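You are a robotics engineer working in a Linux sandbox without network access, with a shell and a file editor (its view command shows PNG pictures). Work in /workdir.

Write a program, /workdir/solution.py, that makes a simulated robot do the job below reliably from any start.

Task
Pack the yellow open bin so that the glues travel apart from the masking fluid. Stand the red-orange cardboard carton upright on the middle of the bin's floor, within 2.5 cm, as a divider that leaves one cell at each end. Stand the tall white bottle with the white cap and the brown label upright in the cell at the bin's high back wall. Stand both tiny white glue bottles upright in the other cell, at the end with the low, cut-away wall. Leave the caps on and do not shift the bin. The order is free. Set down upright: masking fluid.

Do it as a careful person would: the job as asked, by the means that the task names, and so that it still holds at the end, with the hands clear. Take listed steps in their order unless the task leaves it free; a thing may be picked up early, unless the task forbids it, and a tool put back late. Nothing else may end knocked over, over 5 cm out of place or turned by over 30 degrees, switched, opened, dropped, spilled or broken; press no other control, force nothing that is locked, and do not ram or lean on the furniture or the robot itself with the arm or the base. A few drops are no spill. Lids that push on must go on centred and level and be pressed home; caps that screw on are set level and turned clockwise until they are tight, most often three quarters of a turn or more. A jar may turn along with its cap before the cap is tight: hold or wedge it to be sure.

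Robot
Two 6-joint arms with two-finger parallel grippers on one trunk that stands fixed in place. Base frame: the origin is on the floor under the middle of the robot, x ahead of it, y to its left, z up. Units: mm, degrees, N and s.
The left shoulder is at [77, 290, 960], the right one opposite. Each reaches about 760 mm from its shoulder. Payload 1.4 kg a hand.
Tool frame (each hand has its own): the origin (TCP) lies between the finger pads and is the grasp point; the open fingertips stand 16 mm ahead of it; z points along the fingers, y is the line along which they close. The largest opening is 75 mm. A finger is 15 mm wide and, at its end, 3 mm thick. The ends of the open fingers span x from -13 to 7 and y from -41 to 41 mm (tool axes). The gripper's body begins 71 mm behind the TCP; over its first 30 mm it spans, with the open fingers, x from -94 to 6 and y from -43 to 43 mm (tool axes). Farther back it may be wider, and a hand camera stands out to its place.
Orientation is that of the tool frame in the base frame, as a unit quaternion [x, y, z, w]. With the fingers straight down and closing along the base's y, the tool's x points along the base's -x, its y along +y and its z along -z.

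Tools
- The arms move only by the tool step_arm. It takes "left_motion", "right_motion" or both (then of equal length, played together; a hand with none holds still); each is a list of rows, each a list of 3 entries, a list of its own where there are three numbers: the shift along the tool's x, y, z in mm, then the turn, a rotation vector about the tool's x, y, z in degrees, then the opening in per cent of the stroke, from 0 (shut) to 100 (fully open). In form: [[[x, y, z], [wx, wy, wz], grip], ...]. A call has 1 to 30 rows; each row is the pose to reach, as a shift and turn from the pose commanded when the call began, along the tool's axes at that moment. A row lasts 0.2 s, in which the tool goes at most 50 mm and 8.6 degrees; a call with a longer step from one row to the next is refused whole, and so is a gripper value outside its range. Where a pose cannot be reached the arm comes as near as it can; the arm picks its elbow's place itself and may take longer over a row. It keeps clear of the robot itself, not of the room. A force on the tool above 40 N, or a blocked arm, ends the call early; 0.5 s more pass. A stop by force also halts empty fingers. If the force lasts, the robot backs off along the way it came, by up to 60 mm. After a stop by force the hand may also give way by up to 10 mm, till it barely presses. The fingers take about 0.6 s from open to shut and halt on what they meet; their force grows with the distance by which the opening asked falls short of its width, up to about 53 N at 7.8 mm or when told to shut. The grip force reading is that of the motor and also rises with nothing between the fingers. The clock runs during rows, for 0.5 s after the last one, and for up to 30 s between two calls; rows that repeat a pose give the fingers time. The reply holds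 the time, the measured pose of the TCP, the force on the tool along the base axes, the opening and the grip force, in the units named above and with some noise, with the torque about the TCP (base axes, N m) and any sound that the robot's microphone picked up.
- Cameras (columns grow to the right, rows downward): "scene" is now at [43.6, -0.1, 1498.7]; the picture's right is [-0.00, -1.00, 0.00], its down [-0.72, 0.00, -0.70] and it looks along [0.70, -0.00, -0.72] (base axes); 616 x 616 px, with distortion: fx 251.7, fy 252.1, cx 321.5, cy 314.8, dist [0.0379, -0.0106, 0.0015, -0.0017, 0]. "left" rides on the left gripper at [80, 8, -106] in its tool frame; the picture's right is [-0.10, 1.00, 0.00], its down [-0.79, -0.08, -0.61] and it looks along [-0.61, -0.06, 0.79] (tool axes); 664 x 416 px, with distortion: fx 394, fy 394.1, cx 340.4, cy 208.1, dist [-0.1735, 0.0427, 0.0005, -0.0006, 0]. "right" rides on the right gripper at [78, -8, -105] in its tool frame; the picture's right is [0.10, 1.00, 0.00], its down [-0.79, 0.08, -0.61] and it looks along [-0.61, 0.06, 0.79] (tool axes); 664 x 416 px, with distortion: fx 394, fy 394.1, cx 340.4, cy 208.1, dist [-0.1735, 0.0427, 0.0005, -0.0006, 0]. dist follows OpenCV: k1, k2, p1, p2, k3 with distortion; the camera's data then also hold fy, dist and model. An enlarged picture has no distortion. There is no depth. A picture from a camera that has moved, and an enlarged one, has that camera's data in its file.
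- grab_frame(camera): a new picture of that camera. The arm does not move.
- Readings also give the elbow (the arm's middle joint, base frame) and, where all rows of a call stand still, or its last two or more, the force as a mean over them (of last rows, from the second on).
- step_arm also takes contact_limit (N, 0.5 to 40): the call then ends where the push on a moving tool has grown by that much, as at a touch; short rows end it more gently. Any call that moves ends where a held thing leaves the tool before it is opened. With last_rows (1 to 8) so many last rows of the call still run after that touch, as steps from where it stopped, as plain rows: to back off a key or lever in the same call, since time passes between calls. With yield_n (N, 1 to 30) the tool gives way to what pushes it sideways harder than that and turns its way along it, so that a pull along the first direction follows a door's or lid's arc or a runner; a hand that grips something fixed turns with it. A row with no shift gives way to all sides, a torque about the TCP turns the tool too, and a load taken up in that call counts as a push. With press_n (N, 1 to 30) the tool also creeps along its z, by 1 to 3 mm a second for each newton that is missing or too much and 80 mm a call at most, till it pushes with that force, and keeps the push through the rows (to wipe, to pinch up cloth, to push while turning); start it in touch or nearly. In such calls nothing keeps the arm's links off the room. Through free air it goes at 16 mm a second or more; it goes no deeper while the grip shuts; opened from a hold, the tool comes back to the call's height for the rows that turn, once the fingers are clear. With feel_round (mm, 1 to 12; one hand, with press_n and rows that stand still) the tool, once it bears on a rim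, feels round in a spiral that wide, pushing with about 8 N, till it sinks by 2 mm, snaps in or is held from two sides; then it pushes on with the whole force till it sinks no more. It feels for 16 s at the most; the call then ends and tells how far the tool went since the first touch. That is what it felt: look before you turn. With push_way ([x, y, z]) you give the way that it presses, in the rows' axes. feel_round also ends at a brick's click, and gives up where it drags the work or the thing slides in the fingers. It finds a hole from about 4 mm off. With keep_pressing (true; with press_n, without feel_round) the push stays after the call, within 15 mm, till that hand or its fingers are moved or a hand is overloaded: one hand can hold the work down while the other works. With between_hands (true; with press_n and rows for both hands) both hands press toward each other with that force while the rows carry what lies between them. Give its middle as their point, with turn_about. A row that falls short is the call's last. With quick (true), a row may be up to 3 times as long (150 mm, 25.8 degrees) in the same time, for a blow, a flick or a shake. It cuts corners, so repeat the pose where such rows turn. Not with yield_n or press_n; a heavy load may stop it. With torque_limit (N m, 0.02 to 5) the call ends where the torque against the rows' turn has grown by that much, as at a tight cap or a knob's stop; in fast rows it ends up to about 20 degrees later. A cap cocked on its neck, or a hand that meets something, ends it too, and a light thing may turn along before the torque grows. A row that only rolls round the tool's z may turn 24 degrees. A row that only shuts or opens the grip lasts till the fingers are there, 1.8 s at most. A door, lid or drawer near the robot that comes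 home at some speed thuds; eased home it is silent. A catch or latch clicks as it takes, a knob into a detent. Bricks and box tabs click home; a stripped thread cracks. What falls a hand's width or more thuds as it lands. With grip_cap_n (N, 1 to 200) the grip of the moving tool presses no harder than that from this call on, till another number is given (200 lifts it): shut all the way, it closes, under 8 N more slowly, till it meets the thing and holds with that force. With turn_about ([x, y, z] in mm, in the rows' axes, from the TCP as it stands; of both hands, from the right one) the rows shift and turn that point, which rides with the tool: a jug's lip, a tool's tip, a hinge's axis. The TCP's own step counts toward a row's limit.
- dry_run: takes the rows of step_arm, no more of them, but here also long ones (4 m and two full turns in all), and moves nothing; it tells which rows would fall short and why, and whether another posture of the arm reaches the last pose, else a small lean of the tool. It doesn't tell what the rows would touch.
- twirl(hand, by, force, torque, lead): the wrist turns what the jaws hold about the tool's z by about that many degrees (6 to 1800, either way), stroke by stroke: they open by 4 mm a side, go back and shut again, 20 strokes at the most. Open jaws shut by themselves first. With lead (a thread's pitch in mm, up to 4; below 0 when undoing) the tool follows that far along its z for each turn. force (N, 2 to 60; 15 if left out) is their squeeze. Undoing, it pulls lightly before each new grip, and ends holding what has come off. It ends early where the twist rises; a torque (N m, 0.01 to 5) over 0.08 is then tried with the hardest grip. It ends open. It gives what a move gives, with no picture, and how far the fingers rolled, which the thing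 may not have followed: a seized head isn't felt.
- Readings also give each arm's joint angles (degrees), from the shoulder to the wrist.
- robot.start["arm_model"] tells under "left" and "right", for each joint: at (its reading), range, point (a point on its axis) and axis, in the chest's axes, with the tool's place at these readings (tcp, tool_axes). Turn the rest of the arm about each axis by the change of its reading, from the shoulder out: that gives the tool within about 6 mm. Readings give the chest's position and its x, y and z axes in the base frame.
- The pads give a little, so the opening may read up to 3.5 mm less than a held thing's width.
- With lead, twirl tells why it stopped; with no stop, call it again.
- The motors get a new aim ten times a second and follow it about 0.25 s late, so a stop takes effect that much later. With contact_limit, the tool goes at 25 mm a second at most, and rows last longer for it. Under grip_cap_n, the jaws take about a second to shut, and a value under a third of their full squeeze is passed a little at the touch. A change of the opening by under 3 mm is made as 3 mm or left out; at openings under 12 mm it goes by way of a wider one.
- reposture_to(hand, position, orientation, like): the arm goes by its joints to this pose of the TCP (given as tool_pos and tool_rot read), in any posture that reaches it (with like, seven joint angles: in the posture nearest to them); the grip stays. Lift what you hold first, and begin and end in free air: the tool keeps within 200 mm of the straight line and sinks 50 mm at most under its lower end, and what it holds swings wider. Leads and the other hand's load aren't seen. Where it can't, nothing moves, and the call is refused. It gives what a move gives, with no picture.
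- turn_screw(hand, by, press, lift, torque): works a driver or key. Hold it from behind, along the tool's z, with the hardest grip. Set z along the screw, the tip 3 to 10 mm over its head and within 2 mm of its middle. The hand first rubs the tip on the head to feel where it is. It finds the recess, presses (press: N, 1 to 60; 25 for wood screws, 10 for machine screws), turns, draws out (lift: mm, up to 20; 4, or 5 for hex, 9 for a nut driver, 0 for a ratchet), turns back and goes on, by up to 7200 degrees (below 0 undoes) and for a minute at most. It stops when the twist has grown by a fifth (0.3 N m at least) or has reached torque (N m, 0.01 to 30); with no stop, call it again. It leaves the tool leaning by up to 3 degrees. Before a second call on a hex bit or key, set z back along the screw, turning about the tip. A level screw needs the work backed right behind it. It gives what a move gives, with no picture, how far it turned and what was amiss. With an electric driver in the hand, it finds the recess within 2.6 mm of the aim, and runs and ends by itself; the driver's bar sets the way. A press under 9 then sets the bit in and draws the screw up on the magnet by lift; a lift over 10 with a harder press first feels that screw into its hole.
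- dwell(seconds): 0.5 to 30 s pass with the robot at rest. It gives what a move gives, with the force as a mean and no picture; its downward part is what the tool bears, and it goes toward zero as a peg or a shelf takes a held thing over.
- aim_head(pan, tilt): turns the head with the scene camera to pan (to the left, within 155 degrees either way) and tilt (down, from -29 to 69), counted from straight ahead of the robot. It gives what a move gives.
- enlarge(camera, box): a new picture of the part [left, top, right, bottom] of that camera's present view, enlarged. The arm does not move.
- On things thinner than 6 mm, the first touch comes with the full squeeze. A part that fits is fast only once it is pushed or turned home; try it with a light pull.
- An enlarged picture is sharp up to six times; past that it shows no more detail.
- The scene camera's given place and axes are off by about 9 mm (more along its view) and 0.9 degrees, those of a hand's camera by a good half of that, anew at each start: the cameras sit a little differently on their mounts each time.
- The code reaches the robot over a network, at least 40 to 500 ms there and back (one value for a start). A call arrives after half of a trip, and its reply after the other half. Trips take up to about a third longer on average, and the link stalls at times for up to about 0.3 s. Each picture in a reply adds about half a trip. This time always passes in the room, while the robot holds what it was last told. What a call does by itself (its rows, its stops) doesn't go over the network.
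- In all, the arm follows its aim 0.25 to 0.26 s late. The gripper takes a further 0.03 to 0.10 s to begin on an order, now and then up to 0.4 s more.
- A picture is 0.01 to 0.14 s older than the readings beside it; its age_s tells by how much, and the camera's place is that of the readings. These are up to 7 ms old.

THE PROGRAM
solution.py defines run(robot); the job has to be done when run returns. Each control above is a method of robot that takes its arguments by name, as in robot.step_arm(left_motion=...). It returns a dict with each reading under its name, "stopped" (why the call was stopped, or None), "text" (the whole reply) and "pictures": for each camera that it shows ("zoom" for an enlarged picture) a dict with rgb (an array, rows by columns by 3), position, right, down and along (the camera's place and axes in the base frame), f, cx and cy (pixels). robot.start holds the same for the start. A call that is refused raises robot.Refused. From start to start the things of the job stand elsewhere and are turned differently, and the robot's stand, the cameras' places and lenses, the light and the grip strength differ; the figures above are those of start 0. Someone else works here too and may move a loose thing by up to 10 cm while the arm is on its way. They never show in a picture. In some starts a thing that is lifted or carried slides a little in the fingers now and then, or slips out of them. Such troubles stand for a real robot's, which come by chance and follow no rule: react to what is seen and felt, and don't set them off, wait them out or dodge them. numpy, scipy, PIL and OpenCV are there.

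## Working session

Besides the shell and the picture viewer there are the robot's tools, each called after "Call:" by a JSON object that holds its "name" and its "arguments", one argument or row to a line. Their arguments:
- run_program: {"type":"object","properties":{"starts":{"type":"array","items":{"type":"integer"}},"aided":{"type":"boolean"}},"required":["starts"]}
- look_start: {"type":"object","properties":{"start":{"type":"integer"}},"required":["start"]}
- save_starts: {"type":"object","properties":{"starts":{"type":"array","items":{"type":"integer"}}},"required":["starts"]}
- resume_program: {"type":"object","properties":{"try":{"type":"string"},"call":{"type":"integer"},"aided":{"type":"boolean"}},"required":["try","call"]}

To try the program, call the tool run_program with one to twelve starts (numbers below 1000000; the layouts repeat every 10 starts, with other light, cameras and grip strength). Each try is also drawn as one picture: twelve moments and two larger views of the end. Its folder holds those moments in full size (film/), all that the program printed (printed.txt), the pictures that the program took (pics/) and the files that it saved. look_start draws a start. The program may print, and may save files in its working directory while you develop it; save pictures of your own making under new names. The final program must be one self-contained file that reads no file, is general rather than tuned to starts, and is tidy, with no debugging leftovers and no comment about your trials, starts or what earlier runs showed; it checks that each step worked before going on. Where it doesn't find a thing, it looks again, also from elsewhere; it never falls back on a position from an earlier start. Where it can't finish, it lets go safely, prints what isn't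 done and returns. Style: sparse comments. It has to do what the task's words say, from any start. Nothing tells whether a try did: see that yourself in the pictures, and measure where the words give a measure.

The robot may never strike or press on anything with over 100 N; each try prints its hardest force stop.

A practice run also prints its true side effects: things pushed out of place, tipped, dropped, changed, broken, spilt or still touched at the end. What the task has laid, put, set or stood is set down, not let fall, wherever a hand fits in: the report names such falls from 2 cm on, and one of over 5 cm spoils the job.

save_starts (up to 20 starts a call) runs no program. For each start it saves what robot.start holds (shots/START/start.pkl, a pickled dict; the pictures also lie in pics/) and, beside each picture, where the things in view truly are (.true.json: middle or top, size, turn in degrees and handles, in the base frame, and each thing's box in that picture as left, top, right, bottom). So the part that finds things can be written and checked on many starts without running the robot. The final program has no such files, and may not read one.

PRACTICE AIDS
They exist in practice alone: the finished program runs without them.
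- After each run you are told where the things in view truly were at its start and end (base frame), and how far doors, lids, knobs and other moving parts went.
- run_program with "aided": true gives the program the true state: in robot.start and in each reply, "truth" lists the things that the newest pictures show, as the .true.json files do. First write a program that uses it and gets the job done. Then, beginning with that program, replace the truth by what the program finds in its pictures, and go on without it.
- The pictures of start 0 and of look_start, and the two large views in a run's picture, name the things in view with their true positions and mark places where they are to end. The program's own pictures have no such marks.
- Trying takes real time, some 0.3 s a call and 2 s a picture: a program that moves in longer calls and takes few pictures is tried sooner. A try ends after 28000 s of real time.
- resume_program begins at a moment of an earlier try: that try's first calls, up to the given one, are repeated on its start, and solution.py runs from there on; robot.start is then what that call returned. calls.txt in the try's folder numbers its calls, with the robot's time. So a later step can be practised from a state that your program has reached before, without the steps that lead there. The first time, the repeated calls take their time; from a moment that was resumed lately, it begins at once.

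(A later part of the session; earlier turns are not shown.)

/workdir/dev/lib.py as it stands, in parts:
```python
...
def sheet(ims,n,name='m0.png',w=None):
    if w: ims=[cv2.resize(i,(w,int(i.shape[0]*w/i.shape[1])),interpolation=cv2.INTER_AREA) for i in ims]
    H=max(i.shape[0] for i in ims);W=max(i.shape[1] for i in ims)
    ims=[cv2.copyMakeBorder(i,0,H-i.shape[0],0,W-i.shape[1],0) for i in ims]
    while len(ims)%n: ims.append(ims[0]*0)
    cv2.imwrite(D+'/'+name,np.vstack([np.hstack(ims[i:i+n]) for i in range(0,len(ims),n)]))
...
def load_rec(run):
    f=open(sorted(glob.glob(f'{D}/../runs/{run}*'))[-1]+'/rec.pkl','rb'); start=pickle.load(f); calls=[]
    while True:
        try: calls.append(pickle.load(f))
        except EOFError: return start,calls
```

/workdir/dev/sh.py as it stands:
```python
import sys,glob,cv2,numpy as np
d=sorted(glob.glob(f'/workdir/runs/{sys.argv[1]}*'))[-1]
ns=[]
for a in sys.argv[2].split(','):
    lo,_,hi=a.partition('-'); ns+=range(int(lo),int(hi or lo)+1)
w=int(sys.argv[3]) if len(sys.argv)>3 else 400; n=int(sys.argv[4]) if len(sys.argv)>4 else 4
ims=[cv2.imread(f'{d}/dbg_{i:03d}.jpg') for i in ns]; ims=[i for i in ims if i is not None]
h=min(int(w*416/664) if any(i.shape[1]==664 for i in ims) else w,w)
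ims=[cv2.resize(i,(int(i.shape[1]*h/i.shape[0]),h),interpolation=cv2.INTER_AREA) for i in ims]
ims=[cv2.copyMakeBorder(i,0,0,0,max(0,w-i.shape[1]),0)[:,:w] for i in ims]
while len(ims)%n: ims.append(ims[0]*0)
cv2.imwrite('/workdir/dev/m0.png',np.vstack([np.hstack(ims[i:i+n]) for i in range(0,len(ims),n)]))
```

Call:
{"name": "run_program", "arguments": {
  "starts": [0]
}}

```text
start 0: the program ran to its end; ended at 153 s after 114 calls; force stops 0; side effects: none; picture: runs/008_start0/film.png
truly, at the start (base frame, mm): putty carton middle [429.0, -310.0, 802.0], turned -17.0 degrees; parts bin top [440.0, -50.0, 744.0], turned 180.0 degrees; masking fluid bottle middle [533.0, -225.0, 842.0], turned -96.0 degrees; glue bottle middle [408.0, 124.0, 762.0], turned -90.0 degrees; glue bottle middle [434.0, 184.0, 762.0], turned -90.0 degrees; lid middle [408.0, 124.0, 784.0], turned -90.0 degrees; lid middle [434.0, 184.0, 784.0], turned -90.0 degrees; parts bin middle [440.0, -50.0, 802.0], turned 180.0 degrees; cool button middle [523.0, 94.0, 770.0], slid to -0.0 (shut 0.0, open 3.0); preheat button middle [526.0, 118.0, 770.0], slid to -0.0 (shut 0.0, open 3.0); print button middle [528.0, 142.0, 770.0], slid to -0.0 (shut 0.0, open 3.0); hex driver middle [485.0, 264.0, 750.0], turned 54.0 degrees; printer power switch middle [535.0, 56.0, 765.0], turned to 12.0 degrees (shut -12.0, open 12.0); print head middle [647.0, 181.0, 1011.0], slid to -0.0 (shut -90.0, open 30.0); left rear truck wheel middle [404.0, 419.0, 793.0], turned to 0.0 degrees (shut 0.0, open 360.0); light bar switch middle [562.0, 304.0, 765.0], turned to 12.0 degrees (shut -12.0, open 12.0)
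truly, at the end (base frame, mm): putty carton middle [441.0, -44.0, 806.0], turned -1.0 degrees; masking fluid bottle middle [533.0, -225.0, 842.0], turned -96.0 degrees; glue bottle middle [426.0, 38.0, 766.0], turned 172.0 degrees; glue bottle middle [451.0, 9.0, 766.0], turned -173.0 degrees; left rear truck wheel middle [404.0, 419.0, 793.0], turned to 0.0 degrees (shut 0.0, open 360.0); truck body shell middle [500.0, 567.0, 892.0], turned -90.0 degrees; lid middle [533.0, -225.0, 930.0], turned -96.0 degrees; battery pack middle [478.0, 560.0, 834.0], turned -90.0 degrees; truck power switch middle [557.0, 538.0, 837.0], turned to -12.0 degrees (shut -12.0, open 12.0); model truck middle [500.0, 591.0, 834.0], turned -90.0 degrees; hex driver middle [485.0, 264.0, 750.0], turned 54.0 degrees; print head middle [647.0, 181.0, 1011.0], slid to -0.0 (shut -90.0, open 30.0); right rear truck wheel middle [596.0, 419.0, 793.0], turned to 0.0 degrees (shut 0.0, open 360.0); fine paint brush middle [552.0, 408.0, 743.0], turned -119.0 degrees; light bar switch middle [562.0, 304.0, 765.0], turned to 12.0 degrees (shut -12.0, open 12.0)
truly, parts that move: cool button slides from 0 (shut) to 3 (open) mm: -0 at the start, -0 to -0 on the way, -0 at the end; preheat button slides from 0 (shut) to 3 (open) mm: -0 at the start, -0 to -0 on the way, -0 at the end; print button slides from 0 (shut) to 3 (open) mm: -0 at the start, -0 to -0 on the way, -0 at the end; printer power switch turns from -12 (shut) to 12 (open) degrees: 12 at the start, 12 to 12 on the way, 12 at the end; print head slides from -90 (shut) to 30 (open) mm: -0 at the start, -0 to -0 on the way, -0 at the end; left rear truck wheel turns from 0 (shut) to 360 (open) degrees: 0 at the start, 0 to 0 on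 the way, 0 at the end; light bar switch turns from -12 (shut) to 12 (open) degrees: 12 at the start, 12 to 12 on the way, 12 at the end; right rear truck wheel turns from 0 (shut) to 360 (open) degrees: 0 at the start, 0 to 0 on the way, 0 at the end
stopped: no hand can take the second glue to its place
not done: second glue, masking fluid
```

```bash
cd /workdir/dev; cut -c1-150 ../runs/008_start0/log.txt | grep "^left" | sed -n '3,24p'; cut -c1-190 ../runs/008_start0/log.txt | grep -v "^option.*inf" | sed 's/np.float64//g' | awk '/^option right/{f=1} f' | head -80; python sh.py 008 26-36 480 4
```

```text
left 10 to [ 363.2  134.1 1030.4] miss [-4.4  1.1  0.4  0.1  0.5 -0. ] F [-3.9  3.4 -3.1] w 44.0 None 24.3
left 6 to [395.4 130.5 914.9] miss [ 2.8 -2.5  2.6 -0.3 -0.4 -0.2] F [-4.9  0.9 -0.3] w 44.0 None 26.9
left 1 to [395.4 131.6 913.5] miss [ 2.8 -1.4  1.2 -0.1 -0.4 -0. ] F [ 4.8 -2.3  1.6] w 44.0 None 27.6
left 4 to [399.2 134.5 830.1] miss [-0.76, 0.89, -0.61, 0.11, 0.32, 0.3] F [-0.5 -1.1  1.6] w 44.0 None 30.0
left 5 to [402.5 135.8 781.9] miss [-1.4  1.6 -0.9  0.3  0.5  0.2] F [-4.6  0.3  2.1] w 44.0 None 33.0
left 1 to [404.  134.  781.6] miss [ 0.1 -0.2 -1.2 -0.1 -0.1 -0.1] F [ 3.1 -1.4 -0.5] w 44.0 None 33.8
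left 2 to [404.6 134.3 779.3] miss [ 0.6 -1.2 -1.  -0.1 -0.4 -0.2] F [-1.4  1.8  0.9] w 19.8 None 36.2
left 4 to [403.9 135.4 811.6] miss [-0.6  1.  -2.4  0.1  0.1 -0.1] F [-2.   1.2 -3.3] w 18.7 None 37.6
left 25 to [422.2  47.  877.4] miss [-2.4  1.3  0.6 -0.5  0.  -0.1] F [-8.6  7.4 -2.1] w 18.7 None 44.0
left 1 to [425.4  44.9 876.7] miss [0.77, -0.85, -0.56, -0.04, -0.12, -0.12] F [-4.8  4.1 -1.6] w 18.7 None 44.7
left 6 to [424.   44.2 800.1] miss [-0.6 -1.3  0.4  0.6  0.4  0.1] F [ 1.5 -0.7  2.7] w 18.7 None 47.5
left 6 to [422.8  46.8 782.3] miss [-1.9  0.4  0.7  0.7  0.3  0.2] F [ 2.9 -2.9  6. ] w 18.7 None 50.2
left 2 to [422.2  45.8 778.6] miss [-0.3 -1.1 -3.9 -0.1 -0.3 -0.1] F [-0.8  1.8  0.6] w 33.7 None 51.9
left 4 to [419.2  52.4 817.8] miss [-3.1  0.5 -8.2  0.5  0.7 -0.4] F [-1.4  0.5 -1.8] w 33.7 None 53.2
left 4 to [423.6  51.5 895.4] miss [ 1.2 -0.4 -0.7 -0.3 -0.3  0.1] F [-4.1  1.5 -1.9] w 33.7 None 54.6
left 8 to [ 396.3   53.7 1031.5] miss [-1.   1.9  1.7  0.3  0.4  0. ] F [ 4.  -2.7  1.9] w 33.7 None 56.8
left 12 to [ 281.   420.6 1097.5] miss [ 0.9  0.6 -2.4 -0.3  0.2  0.2] F [-0.8 -3.1 -4.5] w 33.7 None 59.8
left 9 to [ 390.3  195.4 1029.2] miss [-2.8 -0.8 -0.7  0.   0.1 -0.1] F [-5.6  2.5 -5. ] w 43.8 None 62.8
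left 6 to [420.2 194.7 914.3] miss [ 2.1 -1.5  1.9 -0.1 -0.4 -0. ] F [-10.6   2.7  -3. ] w 43.8 None 64.6
left 5 to [428.5 193.9 832.5] miss [ 3.3 -1.3  1.8 -0.2 -0.3 -0.1] F [ 0.4 -0.6  1.5] w 43.8 None 67.5
left 1 to [424.  195.2 828.4] miss [-1.2 -0.  -2.2 -0.2  0.3  0. ] F [ 6.6 -1.9 -1.1] w 43.8 None 68.9
left 1 to [424.7 195.6 830.3] miss [-0.53, 0.37, -0.32, 0.05, 0.33, 0.03] F [-4.2  2.1 -2. ] w 43.8 None 69.7
option right 140.0 0.82 -16.71
right 6 to [ 304.  -271.5 1029.1] miss [ 0.6  1.1 -0.9 -0.   0.6  0.5] F [ 1.9 -1.9  2.8] w 75.0 None 103.2
mount [ 9.9 -1.  -8.7] [0.62]
look [-4.3 10.6 16.7  1.1 -0.4 -0.5] [70.  0.  0. 90. 77.] [ 84   0   0  63 203] [1.9 1.4 2.4 0.2 0.7 0.3]
right 5 to [ 327.4 -272.2  954.9] miss [-1.1  0.4 -2.7  0.   0.6 -0.4] F [-1.8  1.6  2.3] w 75.0 None 106.0
mount [10.  -1.1 -9.3] [0.63, 0.58]
look [-1.7  0.6 -2.8 -0.2 -0.1  0.3] [72.  0.  0. 89. 67.] [101   0   0 111 137] [1.1 0.7 0.9 0.1 0.3 0.2]
sight [-0.7, 0.1, 0.0] 0.9 [0.67]
PIC 24
right 4 to [ 371.6 -286.8  896.7] miss [-2.4 -0.5 -3.4 -0.3  0.8  0. ] F [-1.2  1.1  1.6] w 75.0 None 109.2
right 1 to [ 373.8 -287.   899.4] miss [-0.19, -0.66, -0.68, 0.23, 0.15, 0.01] F [ 0.2 -0.8 -2. ] w 75.0 None 109.9
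mount [10.  -1.1 -9.5] [0.64, 0.59, 0.6]
look [-1.7 -1.  -3.4  0.  -0.5 -0.1] [81.  0.  0. 86. 65.] [ 93   0   0 117 111] [0.71, 0.32, 0.42, 0.11, 0.22, 0.14]
sight [-0.75, 0.17, 0.0] 0.88 [0.72]
PIC 25
right 1 to [ 376.4 -286.3  902.9] miss [ 3.2 -0.1  2.9  0.2 -0.9 -0.1] F [-0.2 -0.8 -1.8] w 75.0 None 112.6
right 1 to [ 374.  -286.5  901.9] miss [ 0.8 -0.3  1.9  0.2 -0.3 -0.1] F [ 1.3 -0.8 -0.5] w 75.0 None 113.4
right 1 to [ 373.1 -285.8  900.1] miss [-0.06, 0.43, 0.06, -0.09, 0.02, 0.04] F [ 0.4 -1.1  3.3] w 75.0 None 114.1
right 7 to [ 423.7 -301.2  832.6] miss [-1.8  0.8 -2.3  0.1  0.6  0.5] F [-6.6  0.4  0.6] w 75.0 None 116.1
right 1 to [ 425.6 -301.2  834. ] miss [0.14, 0.79, -0.87, 0.14, 0.09, 0.28] F [ 0.2  0.8 -2.3] w 75.0 None 116.9
mount [ 9.8 -0.8 -8.2] [0.64, 0.59, 0.58, 0.35]
look [-0.9  0.1 -2.3 -0.3 -0.7  0.3] [78.  0.  0. 74. 60.] [82  0  0 87 88] [0.39, 0.12, 0.16, 0.11, 0.16, 0.1]
sight [-0.16, 0.1, 0.0] 0.75 [0.71]
PIC 26
right 1 to [ 426.3 -301.8  836.9] miss [ 0.9  0.2  2.2 -0.1 -0.4  0.1] F [-0.5  0.5 -2.8] w 75.0 None 119.5
right 1 to [ 426.3 -301.7  836.8] miss [ 0.9  0.3  2.1 -0.  -0.3  0.1] F [-3.1  0.1  0.6] w 75.0 None 120.3
right 1 to [ 425.4 -301.5  833.7] miss [0.02, 0.52, -0.94, 0.3, 0.05, -0.05] F [-1.7  1.4  1.9] w 75.0 None 121.1
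right 2 to [ 425.1 -301.7  832.6] miss [-0.3 -0.2 -1.1 -0.2  0.1 -0.1] F [1.3 0.8 1.5] w 58.7 None 122.9
right 4 to [ 420.5 -301.9  862.7] miss [-4.7  0.1 -4.4  0.1  1.3  0.1] F [-0.3  0.3 -3.4] w 58.5 None 124.3
look [-1.4 -0.6  1.2 -0.1  0.  -0.2] [82.  0.  0. 66.] [ 81   0   0 120] [0.94, 0.69, 0.83, 0.16, 0.27, 0.34]
watch [ 2.2 -0.1 -0.2  0.3  0.2 -0. ] [0.82, 0.83] [78 45] [0.51, 0.26, 0.26, 0.21, 0.43, 0.51]
held [ 418.8 -302.3  770.6] 1.5 grip at [-2.3 -0.6 92.8]
PIC 27
PIC 28
goal [4. 0. 4.] 0.3
route 4.0 [[419.0, -302.0, 890.0], [437.0, -36.0, 890.0]]
right 17 to [435.6 -40.1 982.4] miss [ 1.  -3.5 -0.1 -0.5  0.3 -0.4] F [-0.8, -0.2, -0.5] w 58.5 None 130.0
right 1 to [433.7 -36.3 981.2] miss [-0.75, 0.18, -1.0, -0.23, 0.27, -0.03] F [-3.3 -3.4 -2.7] w 58.5 None 130.8
look [ 3.2 -1.5 -0.  -0.2 -0.5 -0.1] [81.  0.  0. 84.] [ 56   0   0 141] [0.7, 0.8, 0.55, 0.14, 0.28, 0.2]
watch [-0.1, 0.29, -0.5, -0.15, 0.96, 0.32] [0.78, 0.55] [78 12] [0.52, 0.37, 0.27, 0.21, 0.52, 0.96]
held [437.5 -38.2 887.3] 1.05 grip at [-2.3 -0.8 93.3]
PIC 29
PIC 30
right 6 to [434.  -36.1 907.1] miss [-0.46, 0.65, 0.1, -0.61, 0.45, 0.16] F [0.6, -1.0, 0.6] w 58.5 None 134.2
look [-0.2 -0.6 -1.4 -0.1 -0.1  0.2] [75. 78.  9. 84.] [ 99  60   1 132] [0.36, 0.35, 0.22, 0.08, 0.17, 0.12]
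watch [ 0.1 -0.1  0.7  0.2 -1.7  0. ] [0.7, 0.0] [82  0] [0.54, 0.38, 0.54, 0.24, 0.84, 0.98]
held [438.3 -37.  813.3] 1.49 grip at [-2.3 -0.8 92.5]
PIC 31
PIC 32
right 5 to [434.4 -35.5 846.8] miss [ 0.1  1.2 -3.5 -0.1 -0.1 -0.1] F [-0.9, 0.6, 0.9] w 58.5 None 137.0
right 1 to [433.7 -36.2 846.9] miss [-0.6  0.5 -3.4 -0.   0.3  0.2] F [ 2.9  3.5 -2.4] w 58.5 None 137.8
right 1 to [434.3 -36.7 847.9] miss [-0.  -0.  -2.4 -0.1  0.   0.1] F [ 1.2  1.6 -3.9] w 58.5 None 138.6
right 1 to [434.5 -36.9 850.2] miss [0.17, -0.22, -0.2, 0.0, -0.11, -0.15] F [ 2.6  2.4 -2.7] w 58.5 None 139.3
look [-0.7  1.4 -0.7  0.   0.1  0.3] [67.  0.  0. 80.] [53  0  0 72] [0.67, 0.66, 0.21, 0.14, 0.21, 0.22]
watch [-0.3, -0.08, -0.05, -0.04, -0.05, 0.01] [0.82, 0.0] [30  0] [1.1 0.4 1.6 0.6 2.8 1. ]
held [436.2 -35.2 756.9] 0.18 grip at [-2.  -0.7 92.6]
PIC 33
PIC 34
right 7 to [434.5 -36.5 836.9] miss [-0.2  0.1  5.5  0.4 -0.2  0.1] F [-0.8  0.8  3.9] w 58.5 None 142.8
touch [0.41, 0.41, 0.37] 0.42
right 2 to [438.1 -35.5 836.4] miss [ 3.4  1.2  5.   0.2 -0.8 -0.2] F [-4.8 -2.9  4.5] w 58.5 None 143.8
touch [ 4.9  1.2 -0.1] 0.87
look [0.38, -0.56, 0.6, -0.19, -0.16, 0.06] [60.  0.  0. 82.] [37  0  0 65] [1.  0.8 0.2 0.2 0.2 0.3]
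watch [-0.0, 0.0, 0.05, 0.05, -0.0, 0.0] [0.78, 0.0] [20  0] [3.  2.  1.6 0.6 2.9 1. ]
held [442.4 -35.3 744.2] 1.07 grip at [-2.  -0.7 92.5]
PIC 35
PIC 36
right 2 to [440.6 -33.9 835.6] miss [ 2.   2.1 -1.1  0.3 -0.3  0.2] F [0.5, 1.0, 0.1] w 74.6 None 145.9
right 6 to [386.8 -32.9 897.2] miss [ 1.4  1.  -2.6  0.3  0.1  0. ] F [ 3.5  2.8 -0.4] w 74.6 None 147.7
right 4 to [386.1 -34.  968.9] miss [ 0.7 -0.1 -1.   0.  -0.2 -0. ] F [-0.6 -1.3 -2.9] w 74.6 None 149.1
right 3 to [ 361.5  -33.8 1030.4] miss [0.99, 0.12, 0.53, -0.03, -0.0, 0.17] F [ 1.2 -1.  -3.4] w 74.6 None 150.2
right 12 to [ 280.5 -420.9 1100.3] miss [0.44, -0.89, 0.63, 0.19, -0.0, -0.34] F [-1.3  3.5 -4.3] w 74.6 None 153.2
bin [436.7 -39.8 740. ] 90.33 0.84
recheck second glue [446.8  18.9 744. ] [0.06, 0.0, 0.0] 0.51 [1.0]
recheck first glue [422.   48.5 744. ] [0.1, -0.01, 0.0] 0.65 [0.83]
recheck carton [439.1 -34.6 744. ] [-3.3  0.8  0. ] 0.85 [0.77]
recheck masking fluid [ 531.4 -215.9  740. ] [0.01, 0.06, 0.0] 0.74 [0.99]
search second glue [((0.6), [633.0, -237.0, 740.0]), ((0.6), [633.0, -236.0, 740.0]), ((0.55), [677.0, -270.0, 740.0]), ((0.51), [515.0, 289.0, 740.0]
PIC 37
PIC 38
```

View /workdir/dev/m0.png

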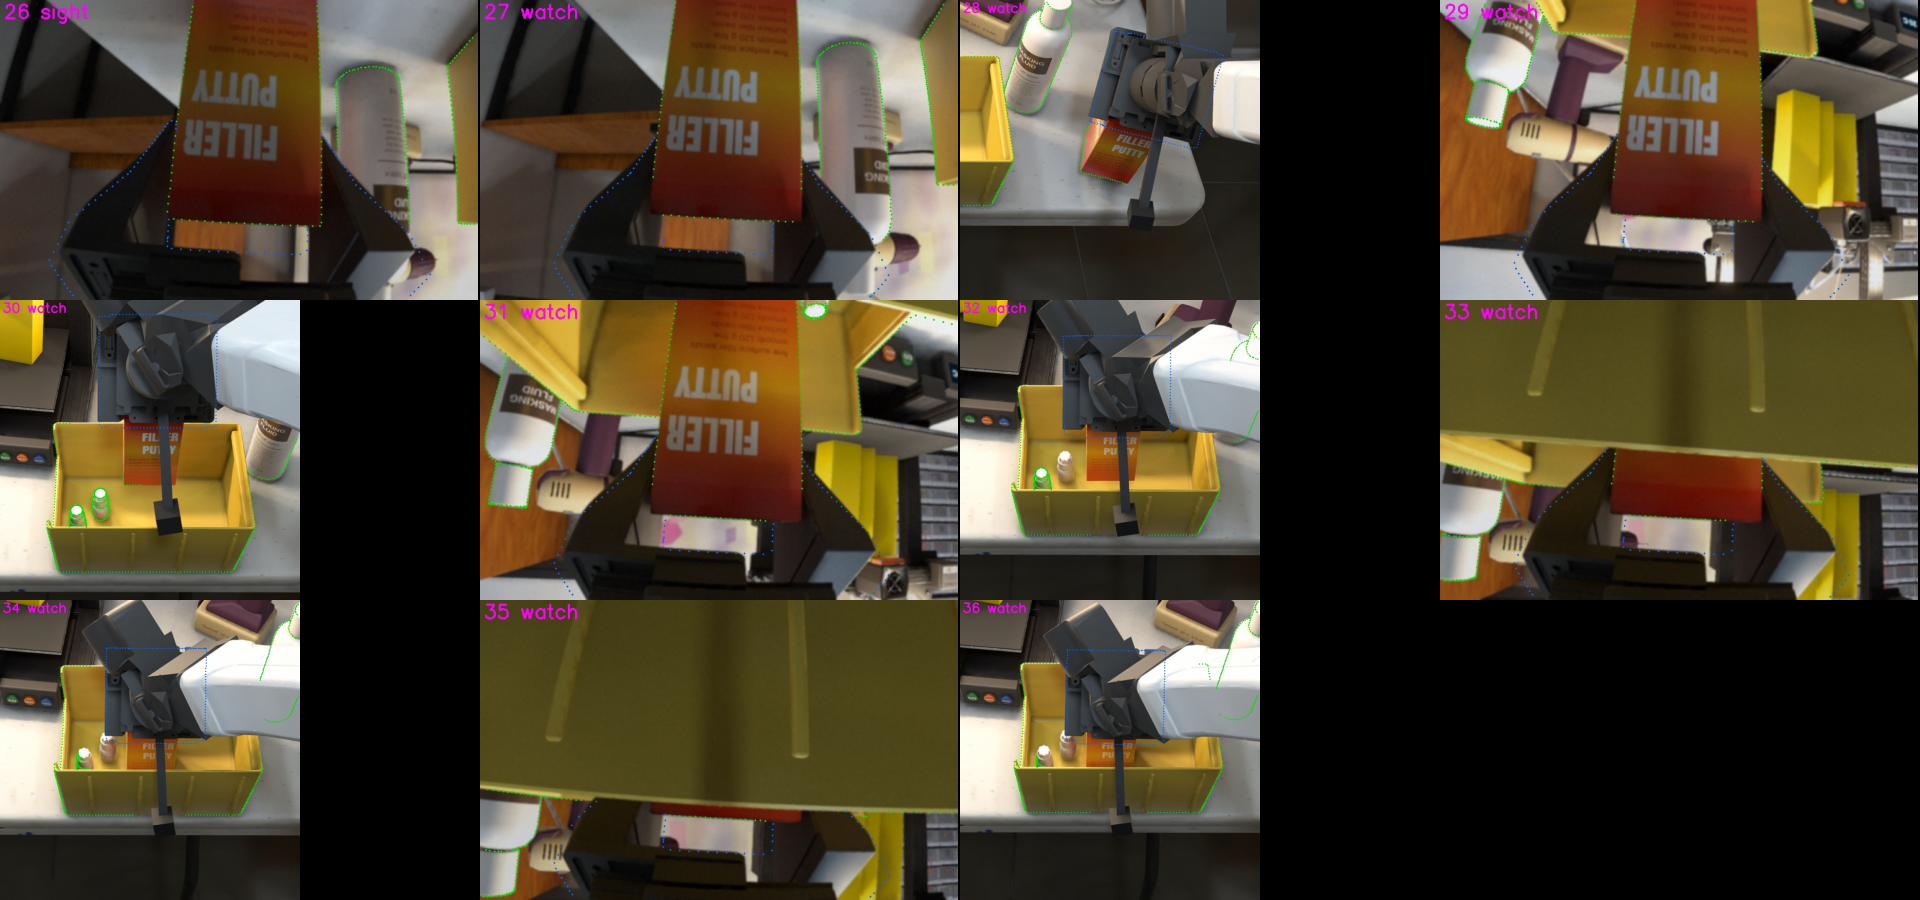

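```bash
cd /workdir/dev; cat > t17.py <<'E'
from lib import *
start,calls=load_rec('008')
Z=[r['pictures']['zoom']['rgb'] for n,kw,r in calls if n=='enlarge']
a=Z[-3][:,:,::-1]; b=Z[-1][:,:,::-1]
sheet([cv2.resize(a[300:460,140:300],None,fx=3.85,fy=3.85,interpolation=cv2.INTER_CUBIC),cv2.imread('../runs/008_start0/dbg_039.jpg'),np.ascontiguousarray(b)],3)
E
python t17.py
```

```text
(no output)
```

View /workdir/dev/m0.png

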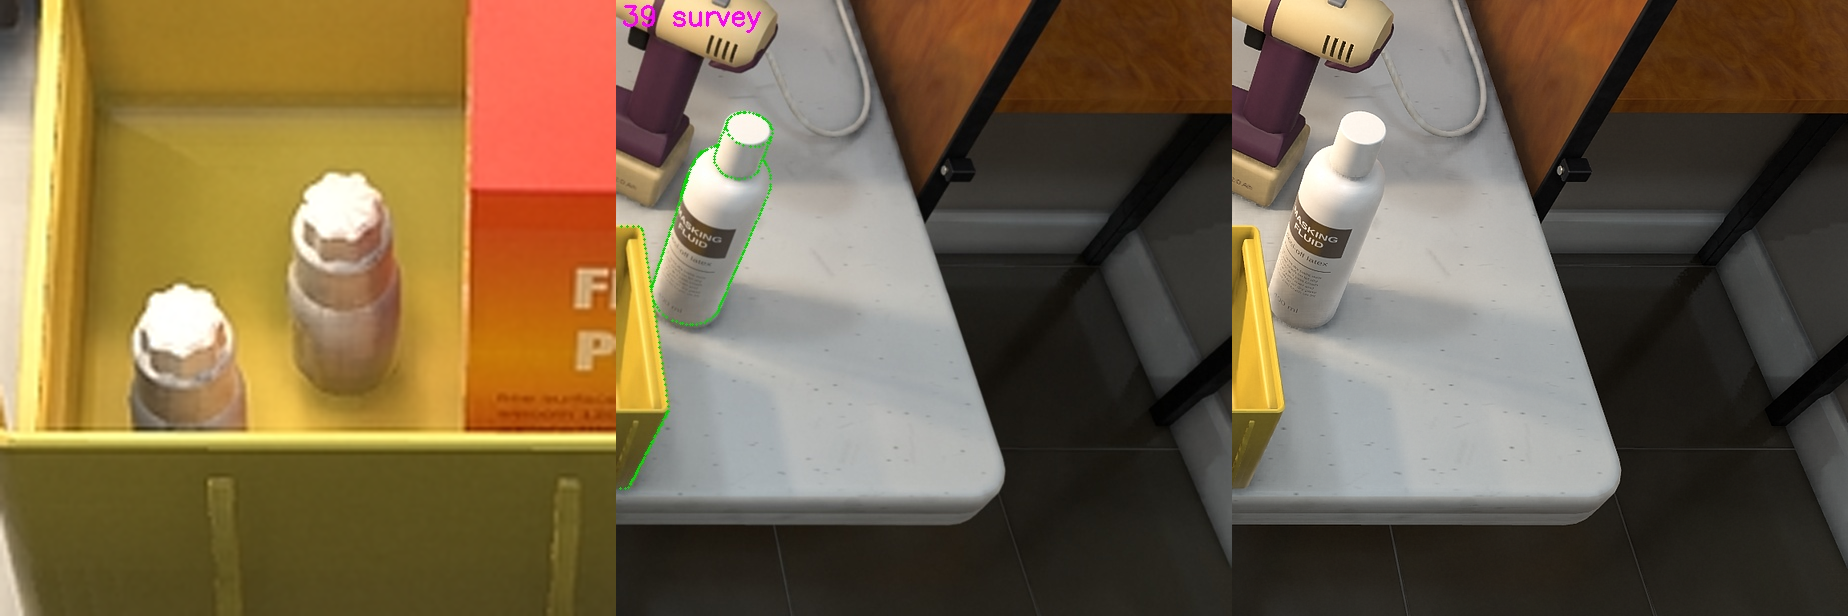

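```bash
cd /workdir; wc -l dev/src/*.py; cat dev/build.py dev/devtail.py; ls; ls dev
```

```text
  183 dev/src/a_geom.py
   42 dev/src/b_models.py
  290 dev/src/c_view.py
  200 dev/src/d_arm.py
  420 dev/src/e_job.py
 1135 total
import glob,sys,re
s=''.join(open(f).read() for f in sorted(glob.glob('/workdir/dev/src/*.py')))
if 'final' in sys.argv: s=''.join(l for l in s.splitlines(True) if '#dbg' not in l)
else: s+=open('/workdir/dev/devtail.py').read()
open('/workdir/solution.py','w').write(s); compile(s,'solution.py','exec'); print(len(s.splitlines()),'lines')


import pickle as _pk, time as _tm, traceback as _tb
np.set_printoptions(precision=1, suppress=True, linewidth=250)
_LOG = None
def note(*a):
    print(*[round(float(x), 2) if isinstance(x, (float, np.floating)) else (x.round(2).tolist() if isinstance(x, np.ndarray) and x.size and np.abs(x).max() <= 1 else x) for x in a], file=_LOG, flush=True)
def show(tag, view, things):
    im = np.ascontiguousarray(np.clip(view.rgb[:, :, ::-1], 0, 255).astype(np.uint8))
    for t in things:
        p, _ = view.outline(t)
        if len(p):
            for u, s in zip(view.project(p), view.shows(p, t.name)):
                if s: cv2.circle(im, (int(round(u[0])), int(round(u[1]))), 1, (255, 100, 0) if t.name in ('left', 'right') else (0, 220, 0), -1)
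    show.n += 1
    cv2.putText(im, f'{show.n} {tag}', (5, 25), 0, 0.9, (255, 0, 255), 2)
    cv2.imwrite(f'dbg_{show.n:03d}.jpg', im)
    note('PIC', show.n)
show.n = 0
class _Rec:
    def __init__(self, robot):
        self.r = robot; self.start = robot.start; self.Refused = robot.Refused; self.f = open('rec.pkl', 'wb'); _pk.dump(robot.start, self.f)
    def __getattr__(self, name):
        def call(**kw):
            out = getattr(self.r, name)(**kw); _pk.dump((name, kw, out), self.f); self.f.flush(); return out
        return call
_run = run
def run(robot):
    global _LOG
    _LOG = open('log.txt', 'w'); t = _tm.process_time()
    try: _run(_Rec(robot))
    except Exception: _tb.print_exc(); _tb.print_exc(file=_LOG)
    note('cpu', _tm.process_time() - t)
dev
pics
runs
shots
solution.py
start0
base.py
build.py
devtail.py
e1.py
e2.py
e3.py
herr.pkl
kin.py
lib.py
m0.png
m1.png
m2.png
sh.py
src
t1.py
t10.py
t11.py
t12.py
t13.py
t14.py
t15.py
t16.py
t17.py
t2.py
t3.py
t4.py
t5.py
t6.py
t7.py
t8.py
t9.py
```

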